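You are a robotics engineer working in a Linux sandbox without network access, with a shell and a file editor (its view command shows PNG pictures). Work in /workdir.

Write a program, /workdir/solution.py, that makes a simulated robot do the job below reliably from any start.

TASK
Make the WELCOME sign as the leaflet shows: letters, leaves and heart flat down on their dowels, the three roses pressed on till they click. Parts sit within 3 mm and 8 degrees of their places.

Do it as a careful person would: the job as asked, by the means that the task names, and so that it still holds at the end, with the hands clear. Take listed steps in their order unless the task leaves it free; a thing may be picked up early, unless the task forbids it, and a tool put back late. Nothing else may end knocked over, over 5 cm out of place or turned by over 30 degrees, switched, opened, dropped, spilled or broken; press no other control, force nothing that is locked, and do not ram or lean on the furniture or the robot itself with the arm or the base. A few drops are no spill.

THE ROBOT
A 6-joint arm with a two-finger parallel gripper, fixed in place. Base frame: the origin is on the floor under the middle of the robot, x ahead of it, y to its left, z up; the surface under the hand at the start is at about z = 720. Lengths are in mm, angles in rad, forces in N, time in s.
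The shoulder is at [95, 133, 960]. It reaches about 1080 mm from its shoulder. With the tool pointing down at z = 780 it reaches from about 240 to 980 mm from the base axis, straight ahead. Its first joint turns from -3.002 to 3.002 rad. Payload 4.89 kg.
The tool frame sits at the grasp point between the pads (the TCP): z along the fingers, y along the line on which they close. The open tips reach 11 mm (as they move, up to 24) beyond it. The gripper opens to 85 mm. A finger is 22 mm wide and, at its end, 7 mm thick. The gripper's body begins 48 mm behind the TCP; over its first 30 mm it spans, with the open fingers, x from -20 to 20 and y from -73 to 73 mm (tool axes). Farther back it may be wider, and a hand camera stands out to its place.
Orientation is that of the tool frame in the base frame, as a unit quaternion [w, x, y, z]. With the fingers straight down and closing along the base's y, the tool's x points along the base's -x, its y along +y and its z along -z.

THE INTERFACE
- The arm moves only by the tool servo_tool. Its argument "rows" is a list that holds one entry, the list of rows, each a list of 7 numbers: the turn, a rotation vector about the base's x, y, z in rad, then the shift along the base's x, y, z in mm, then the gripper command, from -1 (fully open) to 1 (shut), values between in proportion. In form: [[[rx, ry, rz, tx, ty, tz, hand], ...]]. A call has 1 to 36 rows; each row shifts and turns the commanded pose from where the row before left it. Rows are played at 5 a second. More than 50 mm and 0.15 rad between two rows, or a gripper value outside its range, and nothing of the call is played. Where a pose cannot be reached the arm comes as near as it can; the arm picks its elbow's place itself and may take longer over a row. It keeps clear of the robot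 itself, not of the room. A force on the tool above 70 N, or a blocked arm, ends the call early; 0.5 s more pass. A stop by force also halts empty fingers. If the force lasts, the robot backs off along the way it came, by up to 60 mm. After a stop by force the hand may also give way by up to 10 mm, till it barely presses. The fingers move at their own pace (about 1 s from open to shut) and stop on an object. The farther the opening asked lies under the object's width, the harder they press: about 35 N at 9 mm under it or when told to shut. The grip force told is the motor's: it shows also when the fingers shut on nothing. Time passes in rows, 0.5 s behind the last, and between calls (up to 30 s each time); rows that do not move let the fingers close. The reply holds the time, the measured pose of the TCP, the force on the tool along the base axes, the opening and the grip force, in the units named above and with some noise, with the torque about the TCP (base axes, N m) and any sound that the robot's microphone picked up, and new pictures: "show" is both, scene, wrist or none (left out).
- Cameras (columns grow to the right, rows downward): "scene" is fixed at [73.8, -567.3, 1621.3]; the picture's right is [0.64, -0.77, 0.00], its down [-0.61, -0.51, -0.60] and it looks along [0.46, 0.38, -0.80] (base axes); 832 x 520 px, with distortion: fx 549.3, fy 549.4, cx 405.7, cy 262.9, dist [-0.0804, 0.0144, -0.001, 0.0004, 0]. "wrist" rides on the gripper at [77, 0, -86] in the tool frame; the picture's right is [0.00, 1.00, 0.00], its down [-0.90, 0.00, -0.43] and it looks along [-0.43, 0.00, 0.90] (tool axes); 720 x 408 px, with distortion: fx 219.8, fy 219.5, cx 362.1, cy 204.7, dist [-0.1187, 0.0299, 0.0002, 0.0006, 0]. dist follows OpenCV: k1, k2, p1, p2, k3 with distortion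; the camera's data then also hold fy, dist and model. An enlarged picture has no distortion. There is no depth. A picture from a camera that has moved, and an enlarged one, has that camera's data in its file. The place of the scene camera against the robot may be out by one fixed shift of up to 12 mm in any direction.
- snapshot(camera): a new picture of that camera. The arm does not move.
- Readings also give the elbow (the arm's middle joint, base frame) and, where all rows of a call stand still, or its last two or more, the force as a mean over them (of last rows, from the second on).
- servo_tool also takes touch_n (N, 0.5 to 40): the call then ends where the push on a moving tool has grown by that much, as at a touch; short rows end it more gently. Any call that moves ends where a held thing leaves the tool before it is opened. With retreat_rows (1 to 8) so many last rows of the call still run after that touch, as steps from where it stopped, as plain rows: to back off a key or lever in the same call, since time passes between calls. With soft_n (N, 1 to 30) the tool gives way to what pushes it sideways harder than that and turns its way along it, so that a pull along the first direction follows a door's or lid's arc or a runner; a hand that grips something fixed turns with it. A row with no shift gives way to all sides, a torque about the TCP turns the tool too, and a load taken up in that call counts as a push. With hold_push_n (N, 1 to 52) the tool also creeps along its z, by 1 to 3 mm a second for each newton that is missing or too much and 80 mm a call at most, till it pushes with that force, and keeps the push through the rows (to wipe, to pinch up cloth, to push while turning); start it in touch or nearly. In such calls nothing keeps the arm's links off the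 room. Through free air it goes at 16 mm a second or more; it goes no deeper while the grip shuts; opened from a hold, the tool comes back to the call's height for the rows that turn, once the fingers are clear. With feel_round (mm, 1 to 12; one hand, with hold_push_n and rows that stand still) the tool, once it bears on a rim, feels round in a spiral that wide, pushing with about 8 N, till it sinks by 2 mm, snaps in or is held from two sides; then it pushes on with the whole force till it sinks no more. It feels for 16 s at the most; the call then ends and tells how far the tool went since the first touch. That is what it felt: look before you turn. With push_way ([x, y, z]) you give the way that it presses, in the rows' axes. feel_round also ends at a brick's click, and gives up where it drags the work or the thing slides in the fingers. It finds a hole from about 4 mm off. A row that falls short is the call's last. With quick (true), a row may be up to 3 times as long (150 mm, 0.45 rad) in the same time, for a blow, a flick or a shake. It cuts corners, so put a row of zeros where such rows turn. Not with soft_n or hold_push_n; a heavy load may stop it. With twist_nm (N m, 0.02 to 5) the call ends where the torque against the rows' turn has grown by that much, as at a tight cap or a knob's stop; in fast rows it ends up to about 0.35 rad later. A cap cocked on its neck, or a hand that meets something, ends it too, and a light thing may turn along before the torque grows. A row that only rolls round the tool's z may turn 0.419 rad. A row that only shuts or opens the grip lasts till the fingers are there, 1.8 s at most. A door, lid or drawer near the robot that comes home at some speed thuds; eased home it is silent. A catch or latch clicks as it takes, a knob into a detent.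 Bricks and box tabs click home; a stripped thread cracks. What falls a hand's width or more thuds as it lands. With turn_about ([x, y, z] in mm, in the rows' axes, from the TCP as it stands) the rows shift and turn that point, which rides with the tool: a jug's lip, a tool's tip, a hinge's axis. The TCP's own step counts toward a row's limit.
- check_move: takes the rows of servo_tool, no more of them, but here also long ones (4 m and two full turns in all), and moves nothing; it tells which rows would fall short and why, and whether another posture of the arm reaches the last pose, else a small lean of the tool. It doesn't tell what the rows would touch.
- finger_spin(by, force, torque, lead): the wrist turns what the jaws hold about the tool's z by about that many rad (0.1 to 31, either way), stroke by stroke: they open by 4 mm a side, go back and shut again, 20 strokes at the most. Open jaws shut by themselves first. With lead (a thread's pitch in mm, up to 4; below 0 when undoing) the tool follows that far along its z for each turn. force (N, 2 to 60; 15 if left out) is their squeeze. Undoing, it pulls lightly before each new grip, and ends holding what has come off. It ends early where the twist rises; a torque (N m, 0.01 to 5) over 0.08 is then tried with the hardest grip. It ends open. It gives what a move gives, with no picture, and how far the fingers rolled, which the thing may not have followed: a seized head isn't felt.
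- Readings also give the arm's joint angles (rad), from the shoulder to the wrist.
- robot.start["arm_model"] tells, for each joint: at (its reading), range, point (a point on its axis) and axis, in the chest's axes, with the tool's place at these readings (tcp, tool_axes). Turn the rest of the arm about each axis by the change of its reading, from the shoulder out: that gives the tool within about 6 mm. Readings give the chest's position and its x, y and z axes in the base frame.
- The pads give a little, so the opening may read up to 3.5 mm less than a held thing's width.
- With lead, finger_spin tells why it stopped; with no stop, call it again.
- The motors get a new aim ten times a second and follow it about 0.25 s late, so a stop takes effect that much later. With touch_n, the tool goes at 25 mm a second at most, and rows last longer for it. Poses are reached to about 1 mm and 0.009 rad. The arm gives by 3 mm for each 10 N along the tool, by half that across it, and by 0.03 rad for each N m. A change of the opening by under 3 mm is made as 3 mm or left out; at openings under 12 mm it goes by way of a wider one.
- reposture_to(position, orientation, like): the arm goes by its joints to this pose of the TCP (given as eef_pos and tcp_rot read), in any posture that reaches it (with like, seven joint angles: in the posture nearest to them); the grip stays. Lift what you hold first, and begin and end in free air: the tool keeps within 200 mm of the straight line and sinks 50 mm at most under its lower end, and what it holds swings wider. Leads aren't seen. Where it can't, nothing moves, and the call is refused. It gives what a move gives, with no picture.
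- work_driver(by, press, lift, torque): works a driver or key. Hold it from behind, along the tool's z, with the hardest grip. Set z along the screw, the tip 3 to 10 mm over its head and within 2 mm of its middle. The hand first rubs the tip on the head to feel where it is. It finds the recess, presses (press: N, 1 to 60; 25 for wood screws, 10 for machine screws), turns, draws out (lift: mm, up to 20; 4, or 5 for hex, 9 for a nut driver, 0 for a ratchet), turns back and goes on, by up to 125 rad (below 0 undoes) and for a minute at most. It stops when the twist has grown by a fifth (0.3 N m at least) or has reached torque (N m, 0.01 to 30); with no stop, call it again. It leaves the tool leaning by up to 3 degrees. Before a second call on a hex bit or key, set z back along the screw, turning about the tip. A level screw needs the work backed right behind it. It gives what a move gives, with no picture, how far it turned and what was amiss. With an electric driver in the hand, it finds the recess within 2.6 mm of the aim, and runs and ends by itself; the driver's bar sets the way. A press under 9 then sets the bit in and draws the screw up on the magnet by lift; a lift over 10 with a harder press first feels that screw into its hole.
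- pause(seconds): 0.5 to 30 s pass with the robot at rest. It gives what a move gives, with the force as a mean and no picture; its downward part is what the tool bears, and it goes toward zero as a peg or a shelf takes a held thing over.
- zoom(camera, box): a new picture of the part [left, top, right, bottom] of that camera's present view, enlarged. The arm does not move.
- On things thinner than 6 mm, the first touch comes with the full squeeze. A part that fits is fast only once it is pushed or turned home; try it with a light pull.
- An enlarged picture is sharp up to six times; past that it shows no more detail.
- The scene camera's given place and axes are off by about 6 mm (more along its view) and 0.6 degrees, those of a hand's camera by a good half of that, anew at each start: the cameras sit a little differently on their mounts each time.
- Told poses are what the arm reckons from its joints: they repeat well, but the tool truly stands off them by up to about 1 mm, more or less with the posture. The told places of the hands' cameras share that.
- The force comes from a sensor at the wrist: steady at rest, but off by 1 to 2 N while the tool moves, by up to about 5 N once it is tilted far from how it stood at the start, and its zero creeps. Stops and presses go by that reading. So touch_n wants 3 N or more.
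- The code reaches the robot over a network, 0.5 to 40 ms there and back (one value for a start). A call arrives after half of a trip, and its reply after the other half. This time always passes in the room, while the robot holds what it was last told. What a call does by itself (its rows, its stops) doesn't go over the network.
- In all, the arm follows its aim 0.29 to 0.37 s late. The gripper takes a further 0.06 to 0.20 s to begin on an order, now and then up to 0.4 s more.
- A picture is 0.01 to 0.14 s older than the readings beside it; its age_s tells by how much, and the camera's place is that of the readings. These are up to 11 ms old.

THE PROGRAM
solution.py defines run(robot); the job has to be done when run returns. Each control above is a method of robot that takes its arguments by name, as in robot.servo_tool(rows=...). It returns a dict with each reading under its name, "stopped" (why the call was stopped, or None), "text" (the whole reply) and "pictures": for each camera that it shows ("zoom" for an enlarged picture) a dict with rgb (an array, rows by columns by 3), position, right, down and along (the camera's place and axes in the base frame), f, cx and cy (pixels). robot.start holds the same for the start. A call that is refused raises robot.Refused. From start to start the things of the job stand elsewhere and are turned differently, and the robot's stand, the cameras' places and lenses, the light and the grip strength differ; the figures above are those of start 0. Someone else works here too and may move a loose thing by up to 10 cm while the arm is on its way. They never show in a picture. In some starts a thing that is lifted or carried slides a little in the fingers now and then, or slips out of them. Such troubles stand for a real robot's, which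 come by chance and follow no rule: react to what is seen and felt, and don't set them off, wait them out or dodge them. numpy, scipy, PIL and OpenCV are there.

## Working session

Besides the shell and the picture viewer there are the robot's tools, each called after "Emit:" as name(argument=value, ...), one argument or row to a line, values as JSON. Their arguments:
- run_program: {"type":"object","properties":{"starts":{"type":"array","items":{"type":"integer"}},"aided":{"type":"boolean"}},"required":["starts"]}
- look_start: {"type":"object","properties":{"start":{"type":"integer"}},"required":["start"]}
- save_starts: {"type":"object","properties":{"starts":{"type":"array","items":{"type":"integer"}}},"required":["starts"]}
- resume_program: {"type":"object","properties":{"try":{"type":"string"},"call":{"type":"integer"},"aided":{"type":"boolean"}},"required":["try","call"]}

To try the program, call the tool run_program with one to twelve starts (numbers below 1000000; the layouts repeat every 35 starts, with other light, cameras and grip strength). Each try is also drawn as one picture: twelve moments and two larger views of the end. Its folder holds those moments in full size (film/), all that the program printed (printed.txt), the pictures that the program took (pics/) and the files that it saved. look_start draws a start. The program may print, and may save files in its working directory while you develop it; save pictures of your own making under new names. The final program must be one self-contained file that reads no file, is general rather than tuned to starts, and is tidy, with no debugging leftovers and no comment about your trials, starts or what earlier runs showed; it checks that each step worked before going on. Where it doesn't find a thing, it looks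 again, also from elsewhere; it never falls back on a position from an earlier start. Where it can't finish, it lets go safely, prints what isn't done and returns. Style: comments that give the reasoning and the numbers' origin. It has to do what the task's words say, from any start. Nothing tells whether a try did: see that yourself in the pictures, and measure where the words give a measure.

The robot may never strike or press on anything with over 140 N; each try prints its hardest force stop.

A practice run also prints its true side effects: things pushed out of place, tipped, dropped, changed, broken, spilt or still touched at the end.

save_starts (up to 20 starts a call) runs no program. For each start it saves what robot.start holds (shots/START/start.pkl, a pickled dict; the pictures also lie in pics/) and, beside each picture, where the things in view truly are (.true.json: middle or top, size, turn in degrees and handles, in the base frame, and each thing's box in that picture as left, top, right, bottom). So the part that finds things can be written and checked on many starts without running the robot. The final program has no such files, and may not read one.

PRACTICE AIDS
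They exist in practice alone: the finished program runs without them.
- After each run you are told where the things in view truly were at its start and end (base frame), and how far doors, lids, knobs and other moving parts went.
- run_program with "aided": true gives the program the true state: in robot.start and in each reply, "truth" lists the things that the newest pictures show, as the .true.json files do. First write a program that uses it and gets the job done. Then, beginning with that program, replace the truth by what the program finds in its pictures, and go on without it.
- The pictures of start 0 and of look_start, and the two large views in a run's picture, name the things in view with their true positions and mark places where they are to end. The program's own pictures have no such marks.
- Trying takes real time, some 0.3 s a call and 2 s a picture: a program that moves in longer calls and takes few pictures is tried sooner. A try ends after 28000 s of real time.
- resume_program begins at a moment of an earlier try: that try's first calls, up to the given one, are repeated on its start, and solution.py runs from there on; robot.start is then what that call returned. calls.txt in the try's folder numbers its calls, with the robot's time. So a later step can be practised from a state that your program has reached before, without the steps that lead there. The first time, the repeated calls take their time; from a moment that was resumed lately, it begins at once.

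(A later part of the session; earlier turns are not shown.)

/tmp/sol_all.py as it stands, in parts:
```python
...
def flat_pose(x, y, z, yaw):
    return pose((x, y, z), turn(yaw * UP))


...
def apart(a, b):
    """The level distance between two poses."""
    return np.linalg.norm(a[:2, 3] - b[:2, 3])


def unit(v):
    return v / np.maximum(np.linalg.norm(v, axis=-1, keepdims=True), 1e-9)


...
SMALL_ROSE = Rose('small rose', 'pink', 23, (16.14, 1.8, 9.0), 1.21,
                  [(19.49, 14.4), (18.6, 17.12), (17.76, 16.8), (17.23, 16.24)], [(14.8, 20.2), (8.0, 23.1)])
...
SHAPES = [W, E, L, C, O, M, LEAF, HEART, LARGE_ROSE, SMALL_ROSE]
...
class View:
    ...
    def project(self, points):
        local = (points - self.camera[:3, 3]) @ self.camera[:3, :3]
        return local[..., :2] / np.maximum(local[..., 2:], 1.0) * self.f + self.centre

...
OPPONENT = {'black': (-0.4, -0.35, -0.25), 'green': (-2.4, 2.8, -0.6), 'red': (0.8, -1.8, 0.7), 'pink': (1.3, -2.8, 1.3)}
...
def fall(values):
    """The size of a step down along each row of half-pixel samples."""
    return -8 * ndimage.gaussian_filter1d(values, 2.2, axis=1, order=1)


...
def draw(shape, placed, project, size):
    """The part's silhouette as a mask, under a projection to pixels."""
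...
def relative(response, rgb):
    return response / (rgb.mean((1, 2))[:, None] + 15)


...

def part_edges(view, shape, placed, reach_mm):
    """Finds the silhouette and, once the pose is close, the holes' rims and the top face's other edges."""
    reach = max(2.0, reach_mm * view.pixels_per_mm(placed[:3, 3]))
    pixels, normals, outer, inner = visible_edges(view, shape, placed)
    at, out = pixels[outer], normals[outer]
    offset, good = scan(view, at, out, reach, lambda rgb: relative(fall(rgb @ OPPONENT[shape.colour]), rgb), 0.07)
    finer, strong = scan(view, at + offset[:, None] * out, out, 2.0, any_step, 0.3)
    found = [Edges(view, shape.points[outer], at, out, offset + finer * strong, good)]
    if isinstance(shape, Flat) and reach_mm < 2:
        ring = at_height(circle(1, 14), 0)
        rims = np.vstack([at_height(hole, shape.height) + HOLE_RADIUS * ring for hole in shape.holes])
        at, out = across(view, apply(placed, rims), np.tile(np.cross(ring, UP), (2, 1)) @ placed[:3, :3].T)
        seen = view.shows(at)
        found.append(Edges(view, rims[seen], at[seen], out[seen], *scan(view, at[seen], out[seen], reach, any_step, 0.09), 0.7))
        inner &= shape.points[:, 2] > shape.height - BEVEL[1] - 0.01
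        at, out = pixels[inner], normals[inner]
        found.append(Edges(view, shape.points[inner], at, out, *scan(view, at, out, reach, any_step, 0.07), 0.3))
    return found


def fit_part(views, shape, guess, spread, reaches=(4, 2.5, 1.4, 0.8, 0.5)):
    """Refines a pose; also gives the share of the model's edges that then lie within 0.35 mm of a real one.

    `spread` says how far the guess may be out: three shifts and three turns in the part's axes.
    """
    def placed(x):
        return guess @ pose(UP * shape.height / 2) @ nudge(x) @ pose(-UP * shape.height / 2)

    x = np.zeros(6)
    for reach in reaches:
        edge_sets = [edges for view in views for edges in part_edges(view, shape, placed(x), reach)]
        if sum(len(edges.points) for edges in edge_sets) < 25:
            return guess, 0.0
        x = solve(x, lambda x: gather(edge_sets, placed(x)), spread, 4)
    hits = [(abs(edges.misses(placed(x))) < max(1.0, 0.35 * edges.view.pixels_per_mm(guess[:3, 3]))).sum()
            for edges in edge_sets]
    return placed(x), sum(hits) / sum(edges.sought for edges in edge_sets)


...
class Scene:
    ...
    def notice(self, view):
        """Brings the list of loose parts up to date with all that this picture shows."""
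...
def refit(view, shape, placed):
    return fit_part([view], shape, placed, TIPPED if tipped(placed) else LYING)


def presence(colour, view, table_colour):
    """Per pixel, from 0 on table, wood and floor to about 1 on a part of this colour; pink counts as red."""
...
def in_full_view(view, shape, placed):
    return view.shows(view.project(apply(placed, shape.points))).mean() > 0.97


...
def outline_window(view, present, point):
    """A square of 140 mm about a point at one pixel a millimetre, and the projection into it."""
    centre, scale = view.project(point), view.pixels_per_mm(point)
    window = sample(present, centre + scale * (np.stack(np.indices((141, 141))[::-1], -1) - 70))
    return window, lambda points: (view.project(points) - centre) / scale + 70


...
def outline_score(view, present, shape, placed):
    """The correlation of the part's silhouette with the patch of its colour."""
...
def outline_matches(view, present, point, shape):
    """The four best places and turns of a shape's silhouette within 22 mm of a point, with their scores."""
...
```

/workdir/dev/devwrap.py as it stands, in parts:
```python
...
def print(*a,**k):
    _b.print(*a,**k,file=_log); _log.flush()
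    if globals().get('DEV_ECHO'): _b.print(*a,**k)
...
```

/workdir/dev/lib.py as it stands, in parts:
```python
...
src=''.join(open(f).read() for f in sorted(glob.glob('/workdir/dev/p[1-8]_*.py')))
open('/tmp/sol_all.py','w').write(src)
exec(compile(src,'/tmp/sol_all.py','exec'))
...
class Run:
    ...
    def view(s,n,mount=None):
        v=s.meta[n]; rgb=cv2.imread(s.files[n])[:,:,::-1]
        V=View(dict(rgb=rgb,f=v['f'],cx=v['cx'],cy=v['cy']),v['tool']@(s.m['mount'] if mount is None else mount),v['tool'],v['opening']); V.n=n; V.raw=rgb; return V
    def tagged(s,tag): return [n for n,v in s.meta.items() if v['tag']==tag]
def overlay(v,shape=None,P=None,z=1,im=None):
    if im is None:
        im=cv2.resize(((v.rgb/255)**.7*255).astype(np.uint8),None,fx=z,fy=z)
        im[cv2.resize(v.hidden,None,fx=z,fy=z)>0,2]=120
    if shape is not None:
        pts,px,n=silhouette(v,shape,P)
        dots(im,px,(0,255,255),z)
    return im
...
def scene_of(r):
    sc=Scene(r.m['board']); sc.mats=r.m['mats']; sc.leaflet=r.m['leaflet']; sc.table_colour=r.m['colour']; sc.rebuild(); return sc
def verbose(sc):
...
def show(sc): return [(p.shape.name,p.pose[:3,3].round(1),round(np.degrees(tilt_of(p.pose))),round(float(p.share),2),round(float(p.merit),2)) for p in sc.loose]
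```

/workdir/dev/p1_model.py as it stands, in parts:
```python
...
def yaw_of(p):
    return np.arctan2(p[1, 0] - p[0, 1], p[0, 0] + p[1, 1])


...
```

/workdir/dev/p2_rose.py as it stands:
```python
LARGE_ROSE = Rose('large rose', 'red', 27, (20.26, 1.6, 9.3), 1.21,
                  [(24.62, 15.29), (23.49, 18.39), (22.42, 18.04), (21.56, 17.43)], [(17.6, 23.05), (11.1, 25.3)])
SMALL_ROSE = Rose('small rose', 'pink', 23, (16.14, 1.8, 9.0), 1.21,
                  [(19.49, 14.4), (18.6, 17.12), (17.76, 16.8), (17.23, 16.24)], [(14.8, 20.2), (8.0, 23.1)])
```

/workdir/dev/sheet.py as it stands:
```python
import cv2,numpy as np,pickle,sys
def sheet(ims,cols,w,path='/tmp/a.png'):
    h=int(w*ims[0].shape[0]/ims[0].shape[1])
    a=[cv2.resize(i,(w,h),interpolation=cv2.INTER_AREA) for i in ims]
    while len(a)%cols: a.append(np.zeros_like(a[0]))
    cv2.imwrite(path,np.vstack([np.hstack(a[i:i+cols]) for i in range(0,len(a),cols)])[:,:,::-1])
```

```bash
cd /workdir/dev; cat > t13.py <<'E'
from lib import *
r=Run('010_start1')
sc=scene_of(r); verbose(sc); v=r.view(140); sc.notice(v); print(show(sc))
r3=Run('010_start3'); nt=[n for n in r3.m['notes'] if n[0]=='held' and n[1]==389][0]; v3=r3.view(389)
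r2=Run('010_start2'); r4=Run('010_start4')
f=lambda r,n:r.view([k for k in r.tagged('find') if k>n][0]).raw
sheet([v.raw,overlay(v3,SMALL_ROSE,v3.tool@nt[3]),f(r2,44),f(r4,213)],2,640)
E
python3 t13.py | head -20; grep -B1 -A4 "recover at" ../runs/010_start[24]/log.txt | cut -c1-190
```

```text
identify at [966.67 142.44 719.71] black
    letter M 0.49 [971.83 152.27 719.71] 0.0 0.38 0.6774601
    letter M 0.49 [972.7  152.64 719.71] 0.0 0.27 0.66630894
    letter W 0.47 [972.53 148.28 719.71] 0.0 0.17 0.57565606
    letter W 0.45 [972.53 148.28 719.71] 0.0 0.37 0.5191673
    letter L 0.41 [968.84 142.32 719.71] 0.0 0.49 0.45709425
identify at [904.58  71.03 719.71] black
    letter L 0.35 [909.25  80.19 719.71] 0.0 0.22 0.49036276
    letter L 0.35 [890.3   71.52 719.71] 0.0 0.28 0.49076396
    letter L 0.33 [892.13  55.11 719.71] 0.0 0.52 0.47031808
    letter L 0.28 [920.91  80.81 719.71] 0.0 0.16 0.39244005
    letter C 0.26 [889.12  65.13 719.71] 0.0 0.44 0.3906046
identify at [957.36  27.57 719.71] black
    letter L 0.35 [972.98  20.87 719.71] 0.0 0.25 0.54230064
    letter L 0.31 [956.4    7.56 719.71] 0.0 0.29 0.4110077
    letter E 0.29 [975.77  17.02 719.71] 0.0 0.28 0.43017998
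    letter W 0.27 [972.03  17.81 719.71] 0.0 0.16 0.44024554
    letter E 0.26 [968.44  12.78 719.71] 0.0 0.19 0.4046565
identify at [842.49 213.85 719.71] black
    letter L 0.15 [851.33 221.74 719.71] 0.0 0.0 0.36975756
../runs/010_start2/log.txt-letter W: stopped in row 5: the held thing left the tool; the commanded pose is now the measured one
../runs/010_start2/log.txt:   recover at [570.9  -0.1 810. ] opening 37.1 47.5 fallen True
../runs/010_start2/log.txt-letter W   n54 at [594.  78. 729.] tilt 0 plan 0.0 hold 0.0 lean 0 w 47 share 0.92/0.98 shift 0.4 grip 0.3 f 36 [0.46 0.08 0.09]
../runs/010_start2/log.txt-     held n59 share 0.96 d [ 0.6  0.2 -0.7] [ 0.2 -0.5  0.1] | board n60 [0.91 0.83 0.65] [-0.  -0.2  0.3] [ 0.1  0.  -0.1]
../runs/010_start2/log.txt-     lower n63 h 0.1 [-0.32 -0.42] [0.9 0.  0.9] [0.04, 0.18, 0.0] 0
../runs/010_start2/log.txt-     sits 0 n67 share 0.92 [ 0.9 -0.4 -0.2] [ 0.3 -0.1 -0.1]
--
../runs/010_start4/log.txt-leaf: stopped in row 7: the held thing left the tool; the commanded pose is now the measured one
../runs/010_start4/log.txt:   recover at [ 583.3 -261.8  795.4] opening 14.4 24.8 fallen True
../runs/010_start4/log.txt-leaf       n223 at [ 611. -399.  729.] tilt 0 plan 0.0 hold 0.0 lean 0 w 25 share 0.91/0.97 shift 0.5 grip -0.2 f 28 [-0.03 -0.37  0.48]
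../runs/010_start4/log.txt-     held n228 share 0.98 d [-0.2  0.1  0.1] [0.3 0.6 0.1] | board n229 [0.89 0.75 0.93] [ 2.2 -1.  -0. ] [ 0. -0. -0.]
../runs/010_start4/log.txt-     lower n232 h -0.9 [0.12 0.08] [-0.1 -0.1  0.2] [0.02, -0.01, 0.0] 0
../runs/010_start4/log.txt-     sits 9 n236 share 0.94 [ 0.4 -0.2 -0.6] [-0.  -0.2 -0.2]
```

View /tmp/a.png

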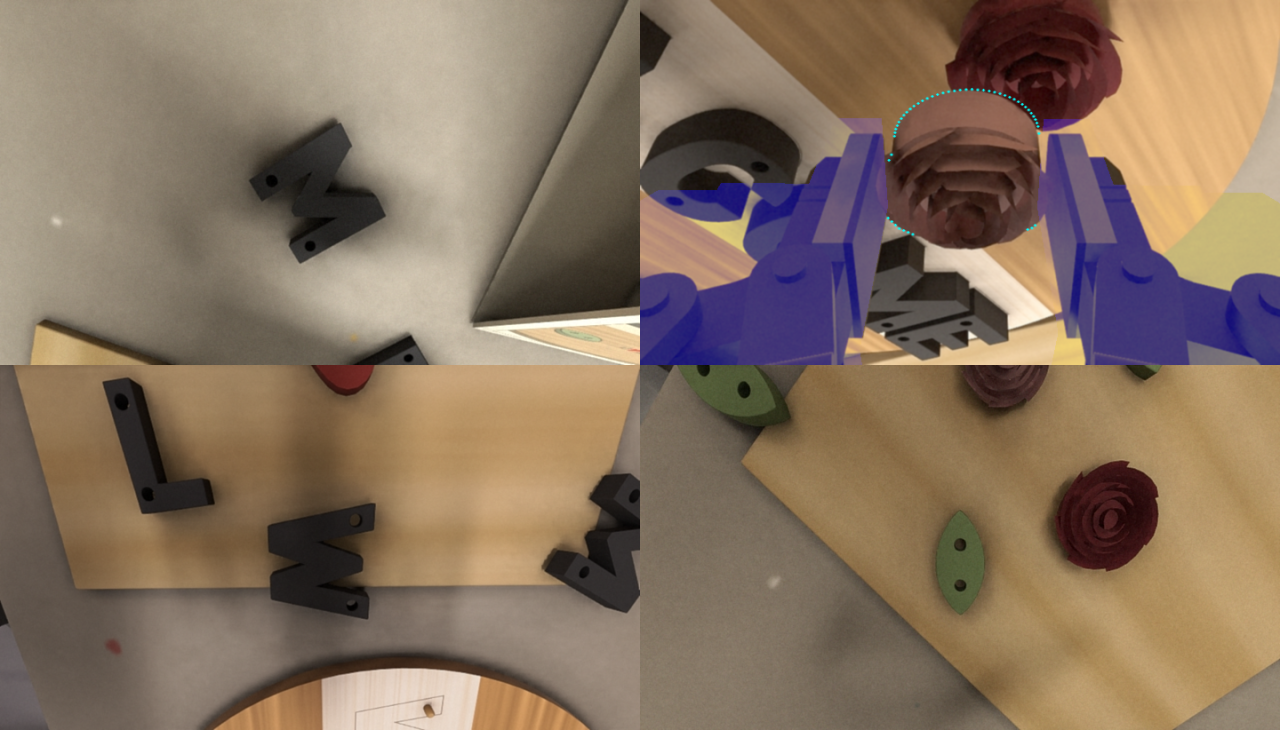

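```bash
cd /workdir/dev; cat > t13.py <<'E'
from lib import *
r=Run('010_start1')
sc=scene_of(r); v=r.view(140); p=presence('black',v,sc.table_colour)
P=[n for n in r.m['notes'] if n[0]=='take' and n[2]=='letter M'][0][3]
print(P[:3,3],np.degrees(yaw_of(P)),refit(v,M,P)[1],outline_score(v,p,M,P))
pt=np.array([966.67,142.44,719.71])
g=outline_matches(v,p,pt,M)
for s,sh,G in g: print(round(s,3),G[:3,3],np.degrees(yaw_of(G)),refit(v,M,G)[1])
w,pr=outline_window(v,p,pt); m=draw(M,P,pr,(141,141))
sheet([np.uint8(np.dstack([w]*3)*255),np.uint8(np.dstack([w,w,m])*255)],2,420)
E
python3 t13.py
```

```text
[972.72 149.51 719.76] -126.98370314192114 0.6017441860465116 0.63256097
0.494 [971.83 152.27 719.71] -120.00000000000001 0.38935574229691877
0.487 [972.7  152.64 719.71] 59.99999999999999 0.27586206896551724
0.32 [962.96 138.58 719.71] -15.000000000000046 0.11849710982658959
0.313 [973.09 151.74 719.71] 149.99999999999997 0.18681318681318682
```

View /tmp/a.png

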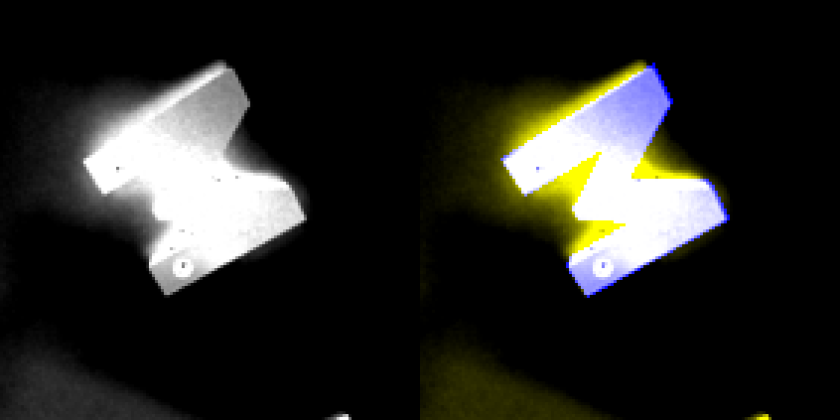

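```bash
cd /workdir/dev; cat > t16.py <<'E'
# convergence of refit from jittered starts, on the find views
from lib import *
import lib
G=lib.__dict__
cases=[]
for d in sorted(glob.glob('/workdir/runs/010_*')):
    r=Run(os.path.basename(d))
    for nt in r.m['notes']:
        if nt[0]=='take' and sys.argv[1] in nt[2]:
            sh=[s for s in SHAPES if s.name==nt[2]][0]
            for n in [k for k in r.tagged('find') if nt[1]-13<k<nt[1]]:
                v=r.view(n)
                if in_full_view(v,sh,nt[3]) and np.linalg.norm(v.project(nt[3][:3,3])-v.size/2)<80: cases.append((r.start,n,v,sh,nt[3]))
print(len(cases))
old=G['part_edges']; src=open('/tmp/sol_all.py').read(); a=src.index('def part_edges'); code=src[a:src.index('def fit_part')]
def sharp(values,k): return fall(values)+k*8*ndimage.gaussian_filter1d(values,7,axis=1,order=1,mode='nearest')
G['sharp']=sharp
for name,rep in (('old',None),('sharp1','relative(sharp(rgb @ OPPONENT[shape.colour],1), rgb), 0.045)'),('sharp.6','relative(sharp(rgb @ OPPONENT[shape.colour],.6), rgb), 0.055)'),
   ('mix','relative(sharp(rgb @ OPPONENT[shape.colour],1), rgb).clip(0)*0.7+0.2*relative(np.linalg.norm(sharp(rgb,1),axis=2),rgb), 0.06)')):
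    exec(code if rep is None else code.replace('relative(fall(rgb @ OPPONENT[shape.colour]), rgb), 0.07)',rep),G)
    rng=np.random.default_rng(0); sh0=[];conv=[];wrong=[]
    for s,n,v,sh,P in cases:
        P0,s0=refit(v,sh,P); sh0.append(s0); ok=0
        for k in range(4):
            Q,s1=refit(v,sh,P0@flat_pose(*(3*unit(rng.normal(size=2))),0,rng.choice([-.13,.13])))
            ok+=apart(Q,P0)<1 and s1>s0-.1
        conv.append(ok); wrong.append(refit(v,sh,P0@flat_pose(0,0,0,np.pi/2 if sh.name[-1] in 'Of' else np.pi))[1])
    print(name,'share mean %.3f'%np.mean(sh0),np.sort(sh0)[:6],'conv',np.bincount(conv),'wrong',np.sort(wrong)[-4:],np.mean(wrong).round(2))
E
python3 t16.py letter
```

```text
48
old share mean 0.876 [0.6  0.72 0.75 0.75 0.75 0.75] conv [ 1  0  0  4 43] wrong [0.68 0.71 0.72 0.76] 0.39
sharp1 share mean 0.882 [0.6  0.72 0.75 0.76 0.76 0.79] conv [ 1  0  0  4 43] wrong [0.68 0.71 0.71 0.76] 0.39
sharp.6 share mean 0.879 [0.62 0.72 0.75 0.75 0.76 0.76] conv [ 1  0  0  3 44] wrong [0.68 0.7  0.72 0.77] 0.39
mix share mean 0.911 [0.74 0.8  0.82 0.84 0.85 0.85] conv [ 1  0  0  2 45] wrong [0.69 0.72 0.73 0.75] 0.4
```

```bash
cd /workdir/dev; python3 - <<'E'
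s=open('t16.py').read()
a=s.index("for name,rep in"); b=s.index("    exec(code")
s=s[:a]+'''mix='relative(sharp(rgb @ OPPONENT[shape.colour],1), rgb).clip(0)*%s+%s*relative(np.linalg.norm(sharp(rgb,1),axis=2),rgb), 0.06)'
for name,rep,reaches in (('old',None,(4,2.5,1.4,.8,.5)),('mix',mix%(.7,.2),(4,2.5,1.4,.8,.5)),('mix6',mix%(.7,.2),(6,4,2.5,1.4,.8,.5)),('mix.3/6',mix%(.6,.3),(6,4,2.5,1.4,.8,.5))):
    G['fit_part'].__defaults__=(reaches,)
'''+s[b:]
open('t16.py','w').write(s)
E
(python3 t16.py letter; python3 t16.py hear) > /tmp/o1 & (python3 t16.py rose; python3 t16.py leaf) > /tmp/o2; wait; cat /tmp/o1 /tmp/o2
```

```text
48
old share mean 0.876 [0.6  0.72 0.75 0.75 0.75 0.75] conv [ 1  0  0  4 43] wrong [0.68 0.71 0.72 0.76] 0.39
mix share mean 0.911 [0.74 0.8  0.82 0.84 0.85 0.85] conv [ 1  0  0  2 45] wrong [0.69 0.72 0.73 0.75] 0.4
mix6 share mean 0.911 [0.73 0.8  0.82 0.84 0.85 0.85] conv [ 0  0  1  0 47] wrong [0.69 0.72 0.73 0.75] 0.4
mix.3/6 share mean 0.919 [0.78 0.8  0.81 0.84 0.85 0.85] conv [ 0  0  0  0 48] wrong [0.69 0.73 0.73 0.75] 0.42
6
old share mean 0.941 [0.93 0.93 0.94 0.95 0.95 0.95] conv [0 0 0 0 6] wrong [0. 0. 0. 0.] 0.0
mix share mean 0.942 [0.93 0.93 0.94 0.94 0.95 0.96] conv [0 0 0 0 6] wrong [0. 0. 0. 0.] 0.0
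mix6 share mean 0.942 [0.93 0.93 0.94 0.94 0.95 0.96] conv [0 0 0 0 6] wrong [0. 0. 0. 0.] 0.0
mix.3/6 share mean 0.947 [0.94 0.94 0.94 0.95 0.95 0.96] conv [0 0 0 0 6] wrong [0. 0. 0. 0.] 0.0
18
old share mean 0.985 [0.89 0.95 0.96 0.97 0.98 0.99] conv [ 0  0  0  0 18] wrong [0.99 1.   1.   1.  ] 0.8
mix share mean 0.981 [0.88 0.94 0.95 0.95 0.96 0.98] conv [ 0  0  0  0 18] wrong [0.87 0.93 0.96 1.  ] 0.68
mix6 share mean 0.981 [0.88 0.94 0.95 0.96 0.96 0.98] conv [ 0  0  0  0 18] wrong [0.94 0.94 0.95 1.  ] 0.76
mix.3/6 share mean 0.982 [0.88 0.94 0.95 0.96 0.97 0.98] conv [ 0  0  0  0 18] wrong [0.94 0.94 0.96 1.  ] 0.75
37
old share mean 0.938 [0.79 0.81 0.85 0.87 0.88 0.88] conv [ 0  0  0  0 37] wrong [0.15 0.15 0.17 0.23] 0.03
mix share mean 0.943 [0.81 0.84 0.88 0.9  0.9  0.9 ] conv [ 0  0  0  0 37] wrong [0.15 0.16 0.18 0.25] 0.06
mix6 share mean 0.943 [0.81 0.85 0.88 0.9  0.9  0.9 ] conv [ 0  0  0  0 37] wrong [0.16 0.16 0.17 0.23] 0.05
mix.3/6 share mean 0.945 [0.84 0.88 0.89 0.9  0.9  0.91] conv [ 0  0  0  0 37] wrong [0.16 0.16 0.18 0.25] 0.07
```

```bash
cd /workdir; ls; ls dev; cat dev/build.sh; wc -l dev/p*.py solution.py
```

```text
dev
pics
runs
shots
solution.py
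start0
B0.pkl
bak
base.py
brief.py
build.sh
cal0.pkl
devwrap.py
geo.py
large_hull.pkl
lib.py
mosaic.png
p1_model.py
p2_rose.py
p3_board.py
p4_arm.py
p5_scene.py
p6_grip.py
p7_job.py
p8_work.py
sheet.py
small_hull.pkl
sub.py
t1.py
t10.py
t11.py
t12.py
t13.py
t14.py
t15.py
t16.py
t2.py
t3.py
t4.py
t5.py
t6.py
t7.py
t8.py
t9.py
trace.py
trace2.py
trace3.py
traced.pkl
x_all.py
x_collect.py
x_rose.py
x_steps.py
#!/bin/bash
# build.sh [extra file with run()]   -> dev build;   build.sh final -> clean build
cd /workdir/dev
P="p1_model.py p2_rose.py p3_board.py p4_arm.py p5_scene.py $(ls p6_*.py 2>/dev/null) p7_job.py $(ls p8_*.py 2>/dev/null)"
if [ "$1" = final ]; then cat $P | grep -v '#DEV' > ../solution.py; else cat $P $1 devwrap.py > ../solution.py; fi
python3 -m py_compile ../solution.py && rm -rf ../__pycache__
   248 dev/p1_model.py
     4 dev/p2_rose.py
   319 dev/p3_board.py
   137 dev/p4_arm.py
   353 dev/p5_scene.py
    33 dev/p6_grip.py
   105 dev/p7_job.py
   397 dev/p8_work.py
  1645 solution.py
  3241 total
```

```bash
cd /workdir/dev; cat p1_model.py p2_rose.py
```

```text
"""Make the WELCOME sign: letters, leaves and heart onto their dowels, then the roses.

The hand camera is first calibrated on the board.  Each part is then found by
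fitting its measured shape to enlarged pictures, gripped, measured once more in
the fingers, lowered onto its dowels and pressed home, and checked by touch and
by sight.  Lengths are in mm, angles in rad, forces in N; poses are 4 x 4.
"""
import contextlib
import copy
import functools
import itertools
import re

import cv2
import numpy as np
from scipy import ndimage
from scipy.interpolate import CubicSpline
from scipy.spatial import ConvexHull
from scipy.spatial.transform import Rotation

UP = np.array([0.0, 0.0, 1.0])


# ----------------------------------------------------------------- geometry

def turn(vector):
    return cv2.Rodrigues(np.array(vector, float))[0]


def turn_vector(rotation):
    return Rotation.from_matrix(rotation).as_rotvec()


def pose(position=(0, 0, 0), rotation=None):
    out = np.eye(4)
    out[:3, 3] = position
    if rotation is not None:
        out[:3, :3] = rotation
    return out


def flat_pose(x, y, z, yaw):
    return pose((x, y, z), turn(yaw * UP))


def nudge(six):
    """The pose for three shifts and a rotation vector."""
    return pose(six[:3], turn(six[3:6]))


def inverse(p):
    return pose(-p[:3, :3].T @ p[:3, 3], p[:3, :3].T)


def apply(p, points):
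    return np.asarray(points, float) @ p[:3, :3].T + p[:3, 3]


def moved(p, shift):
    return pose(p[:3, 3] + shift, p[:3, :3])


def yaw_of(p):
    return np.arctan2(p[1, 0] - p[0, 1], p[0, 0] + p[1, 1])


def tilt_of(p):
    return np.arccos(np.clip(p[2, 2], -1, 1))


def apart(a, b):
    """The level distance between two poses."""
    return np.linalg.norm(a[:2, 3] - b[:2, 3])


def unit(v):
    return v / np.maximum(np.linalg.norm(v, axis=-1, keepdims=True), 1e-9)


def at_height(xy, z):
    xy = np.asarray(xy, float)
    return np.concatenate([xy, np.full(xy.shape[:-1] + (1,), float(z))], -1)


def circle(radius, count):
    angle = np.arange(count) * 2 * np.pi / count
    return radius * np.c_[np.cos(angle), np.sin(angle)]


def grid(*axes):
    return np.stack(np.meshgrid(*axes, indexing='ij'), -1).reshape(-1, len(axes))


def along(line, spacing, closed=True):
    """Evenly spread points on a polyline, and its direction at each."""
    line = np.asarray(line, float)
    if closed:
        line = np.vstack([line, line[:1]])
    steps = np.diff(line, axis=0)
    lengths = np.linalg.norm(steps, axis=1)
    ends = np.cumsum(lengths)
    count = max(1, int(ends[-1] / spacing))
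    s = (np.arange(count) + 0.5) * ends[-1] / count
    k = np.searchsorted(ends, s)
    return line[k + 1] - steps[k] * ((ends[k] - s) / lengths[k])[:, None], unit(steps[k])


def spline(points, count):
    points = np.array(points, float)
    s = np.r_[0, np.cumsum(np.linalg.norm(np.diff(points, axis=0), axis=1))]
    return CubicSpline(s, points)(np.linspace(0, s[-1], count))


def mirrored(half, axis):
    """A closed outline from one half and its image in coordinate `axis`."""
    half = np.array(half, float)
    other = half[abs(half[:, axis]) > 1e-6][::-1].copy()
    other[:, axis] *= -1
    return np.vstack([half, other])


def oval(radii):
    """An outline with two mirror lines, from its radii at 0, 15, ... 90 degrees."""
    quarter = CubicSpline(np.radians(np.arange(0, 91, 15)), radii, bc_type='clamped')
    ring = circle(1, 48)
    return ring * quarter(np.arctan2(abs(ring[:, 1]), abs(ring[:, 0])))[:, None]


# ------------------------------------------------------------------ the kit
# All sizes are measured in calibrated close pictures of the parts and of the
# outlines etched on the board.  A part's frame lies in the middle of its
# underside, x to the reader's right, y towards the top of the sign, z up.

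BEVEL = (0.6, 0.3)          # the walls begin and end this far from the two faces


class Shape:
    """A kind of part: faces to draw it with, and edges to find in a picture."""

    def __init__(self, name, colour, height, grips, turns):
        self.name, self.colour, self.height = name, colour, height
        self.grips = grips      # (x, y, direction of closing, width), the best first
        self.turns = turns      # the turns about z that leave it the same

    def build(self, faces, lines, outlines):
        self.faces, self.outlines = faces, outlines
        self.corners = np.vstack([ring for face in faces for ring in face])
        self.points, self.ways = map(np.vstack, zip(*(along(line, 1.2, False) for line in lines)))
        self.radius = np.linalg.norm(self.corners[:, :2], axis=1).max()


def walls(outline, foot, top):
    """Faces and edges of an outline drawn up between two heights."""
    low, high = at_height(outline, foot), at_height(outline, top)
    pairs = zip(range(len(low)), np.roll(range(len(low)), -1))
    faces = [[np.array([low[i], low[j], high[j], high[i]])] for i, j in pairs]
    lines = [np.vstack([ring, ring[:1]]) for ring in (low, high)]
    before = unit(outline - np.roll(outline, 1, 0))
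    sharp = (before * np.roll(before, -1, 0)).sum(1) < 0.8
    lines += [np.array([a, b]) for a, b in zip(low[sharp], high[sharp])]
    return faces, lines


class Flat(Shape):
    """A wooden part with two holes."""

    def __init__(self, name, colour, height, outlines, holes, grips, turns=(0,)):
        super().__init__(name, colour, height, grips, turns)
        outlines = [np.array(outline, float) for outline in outlines]
        faces = [[at_height(outline, z) for outline in outlines] for z in (BEVEL[0], height - BEVEL[1])]
        lines = []
        for outline in outlines:
            more_faces, more_lines = walls(outline, BEVEL[0], height - BEVEL[1])
            faces += more_faces
            lines += more_lines
        self.holes = np.array(holes, float)
        self.build(faces, lines, outlines)


class Rose(Shape):
    """A round base with one socket, under seven like petals and a domed middle."""

    def __init__(self, name, colour, height, base, span, rim, dome):
        radius, low, rise = base
        grips = [(0, 0, a, 2 * rim[0][0] - 1) for a in np.arange(6) * np.pi / 6]
        super().__init__(name, colour, height, grips, np.arange(7) * 2 * np.pi / 7)
        foot = circle(radius, 36)
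        faces, lines = walls(foot, low, rise)
        faces += [[at_height(foot, z)] for z in (low, rise)]
        r, z = CubicSpline(np.linspace(0, 1, len(rim)), rim)(np.linspace(0, 1, 7)).T
        for start in self.turns:
            angle = start + span * np.linspace(0, 1, 7)
            way = np.c_[np.cos(angle), np.sin(angle)]
            edge, root = np.c_[way * r[:, None], z], at_height(way * (radius - 2), rise)
            faces += [[np.array([edge[i], edge[i + 1], root[i + 1], root[i]])] for i in range(6)]
            faces.append([np.vstack([edge, [0, 0, z.mean()]])])
            lines += [edge, np.array([edge[0], root[0]])]
        for r, z in dome:
            ring = at_height(circle(r, 18), z)
            faces += [[ring]] + [[np.array([a, b, b - 8 * UP, a - 8 * UP])] for a, b in zip(ring, np.roll(ring, -1, 0))]
        self.holes = np.zeros((1, 2))
        self.build(faces, lines, [foot])


def slanting(x, y, degrees, width):
    """A grip from corner to corner, and its mirror image."""
    return [(side * x, y, side * np.radians(degrees), width) for side in (1, -1)]


ACROSS, UPRIGHT = 0.0, np.pi / 2
# Letters stand 5 mm apart on the sign, so there they are held top to bottom.
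# The other grips serve to bring an awkwardly lying part to a better spot.
W = Flat('letter W', 'black', 14, [mirrored(
    [(0, -8.2), (5.6, -25.8), (18.25, -25.8), (28.6, 25.8), (16.3, 25.8), (10.7, -1.9), (3.3, 21.3)], 0)],
    [(-20.7, 16.9), (20.7, 16.9)],
    [(0, -2.3, UPRIGHT, 47.2), (0, 8, ACROSS, 54.7)] + slanting(5.2, 0, 48, 69.7))
E = Flat('letter E', 'black', 14, [mirrored(
    [(13.6, 4.9), (-5.4, 4.9), (-5.4, 14.55), (17.7, 14.55), (17.7, 25.9), (-17.7, 25.9)], 1)],
    [(-11.4, -18), (-11.4, 18)],
    [(x, 0, UPRIGHT, 51.8) for x in (-3, -8, 4)] + [(0, y, ACROSS, 35.4) for y in (-10, 10)] + slanting(0, 0, 56, 62.7))
L = Flat('letter L', 'black', 14,
         [[(-16.7, 25.9), (-16.7, -25.9), (16.7, -25.9), (16.7, -14.5), (-4.6, -14.5), (-4.6, 25.9)]],
         [(-10.6, -18), (-10.6, 18)],
         [(-8, 0, UPRIGHT, 51.8), (-10.65, 5, ACROSS, 12.1), (0, -18, ACROSS, 33.4), (0, 0, -1.0, 61.6)])
C = Flat('letter C', 'black', 14, [mirrored(np.vstack([
    spline([(-8.75, 0), (-8.35, 4.8), (-7.75, 7.75), (-6.3, 11), (-3.6, 13.4), (0, 14.1), (3.6, 13.5),
            (6.5, 11.2), (8.15, 8.1)], 11),
    spline([(20.85, 8.15), (20, 11.6), (17.6, 17.6), (13, 22.4), (6.8, 25.3), (0, 25.85), (-6.7, 25.2),
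            (-12.9, 22.3), (-17.3, 17.3), (-19.8, 11.4), (-20.6, 5.5), (-20.85, 0)], 22)]), 1)],
    [(0.1, -20), (0.1, 20)],
    [(0, 0, UPRIGHT, 51.7), (0, 0, ACROSS, 41.7)] + slanting(0, 0, 50, 50.9))
O = Flat('letter O', 'black', 14,
         [oval([23.05, 23.5, 24.8, 25.95, 26.45, 26.25, 25.8]), oval([10.8, 11.1, 11.9, 12.95, 13.8, 14.2, 14.1])],
         [(0, -20), (0, 20)],
         [(0, 0, UPRIGHT, 51.6), (0, 0, ACROSS, 46.1)] + slanting(0, 0, 45, 52.1), (0, np.pi))
M = Flat('letter M', 'black', 14, [mirrored(
    [(1.9, -15.1), (12.85, 3.7), (12.85, -25.9), (25.1, -25.9), (25.1, 25.9), (13.5, 25.9), (0, 2.5)], 0)],
    [(-19.05, -16), (19.05, -16)],
    [(x, 0, UPRIGHT, 51.8) for x in (16, -16)] + [(0, y, ACROSS, 50.2) for y in (0, -12, 12)] + slanting(0, 0, 46, 72.1))
LEAF = Flat('leaf', 'green', 12, [mirrored(    # two arcs of radius 33.3
    [(x, np.sqrt(33.29 ** 2 - x * x) - 20.79 if abs(x) < 26 else 0) for x in np.linspace(26, -26, 21)], 1)],
    [(-10, 0), (10, 0)],
    [(x, 0, UPRIGHT, 25) for x in (0, -4, 4, -8, 8)] + [(0, 0, ACROSS, 52)], (0, np.pi))
HEART = Flat('heart', 'red', 12, [mirrored(spline(
    [(0, -20.3), (3.2, -15.8), (6.7, -12.3), (10.5, -9), (14.1, -5.6), (17.7, -2.1), (20.9, 1.7), (22.7, 6.3),
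     (22.8, 11.2), (20.6, 15.7), (16.8, 18.8), (12, 20), (7.1, 19.2), (3, 16.4), (0, 11.7)], 24), 0)],
    [(-10, 6.4), (10, 6.4)],
    [(0, 0, UPRIGHT, 40), (0, 8.3, ACROSS, 46.2)] + slanting(5.3, 3, 45, 39.7))
LARGE_ROSE = Rose('large rose', 'red', 27, (20.26, 1.6, 9.3), 1.21,
                  [(24.62, 15.29), (23.49, 18.39), (22.42, 18.04), (21.56, 17.43)], [(17.6, 23.05), (11.1, 25.3)])
SMALL_ROSE = Rose('small rose', 'pink', 23, (16.14, 1.8, 9.0), 1.21,
                  [(19.49, 14.4), (18.6, 17.12), (17.76, 16.8), (17.23, 16.24)], [(14.8, 20.2), (8.0, 23.1)])
```

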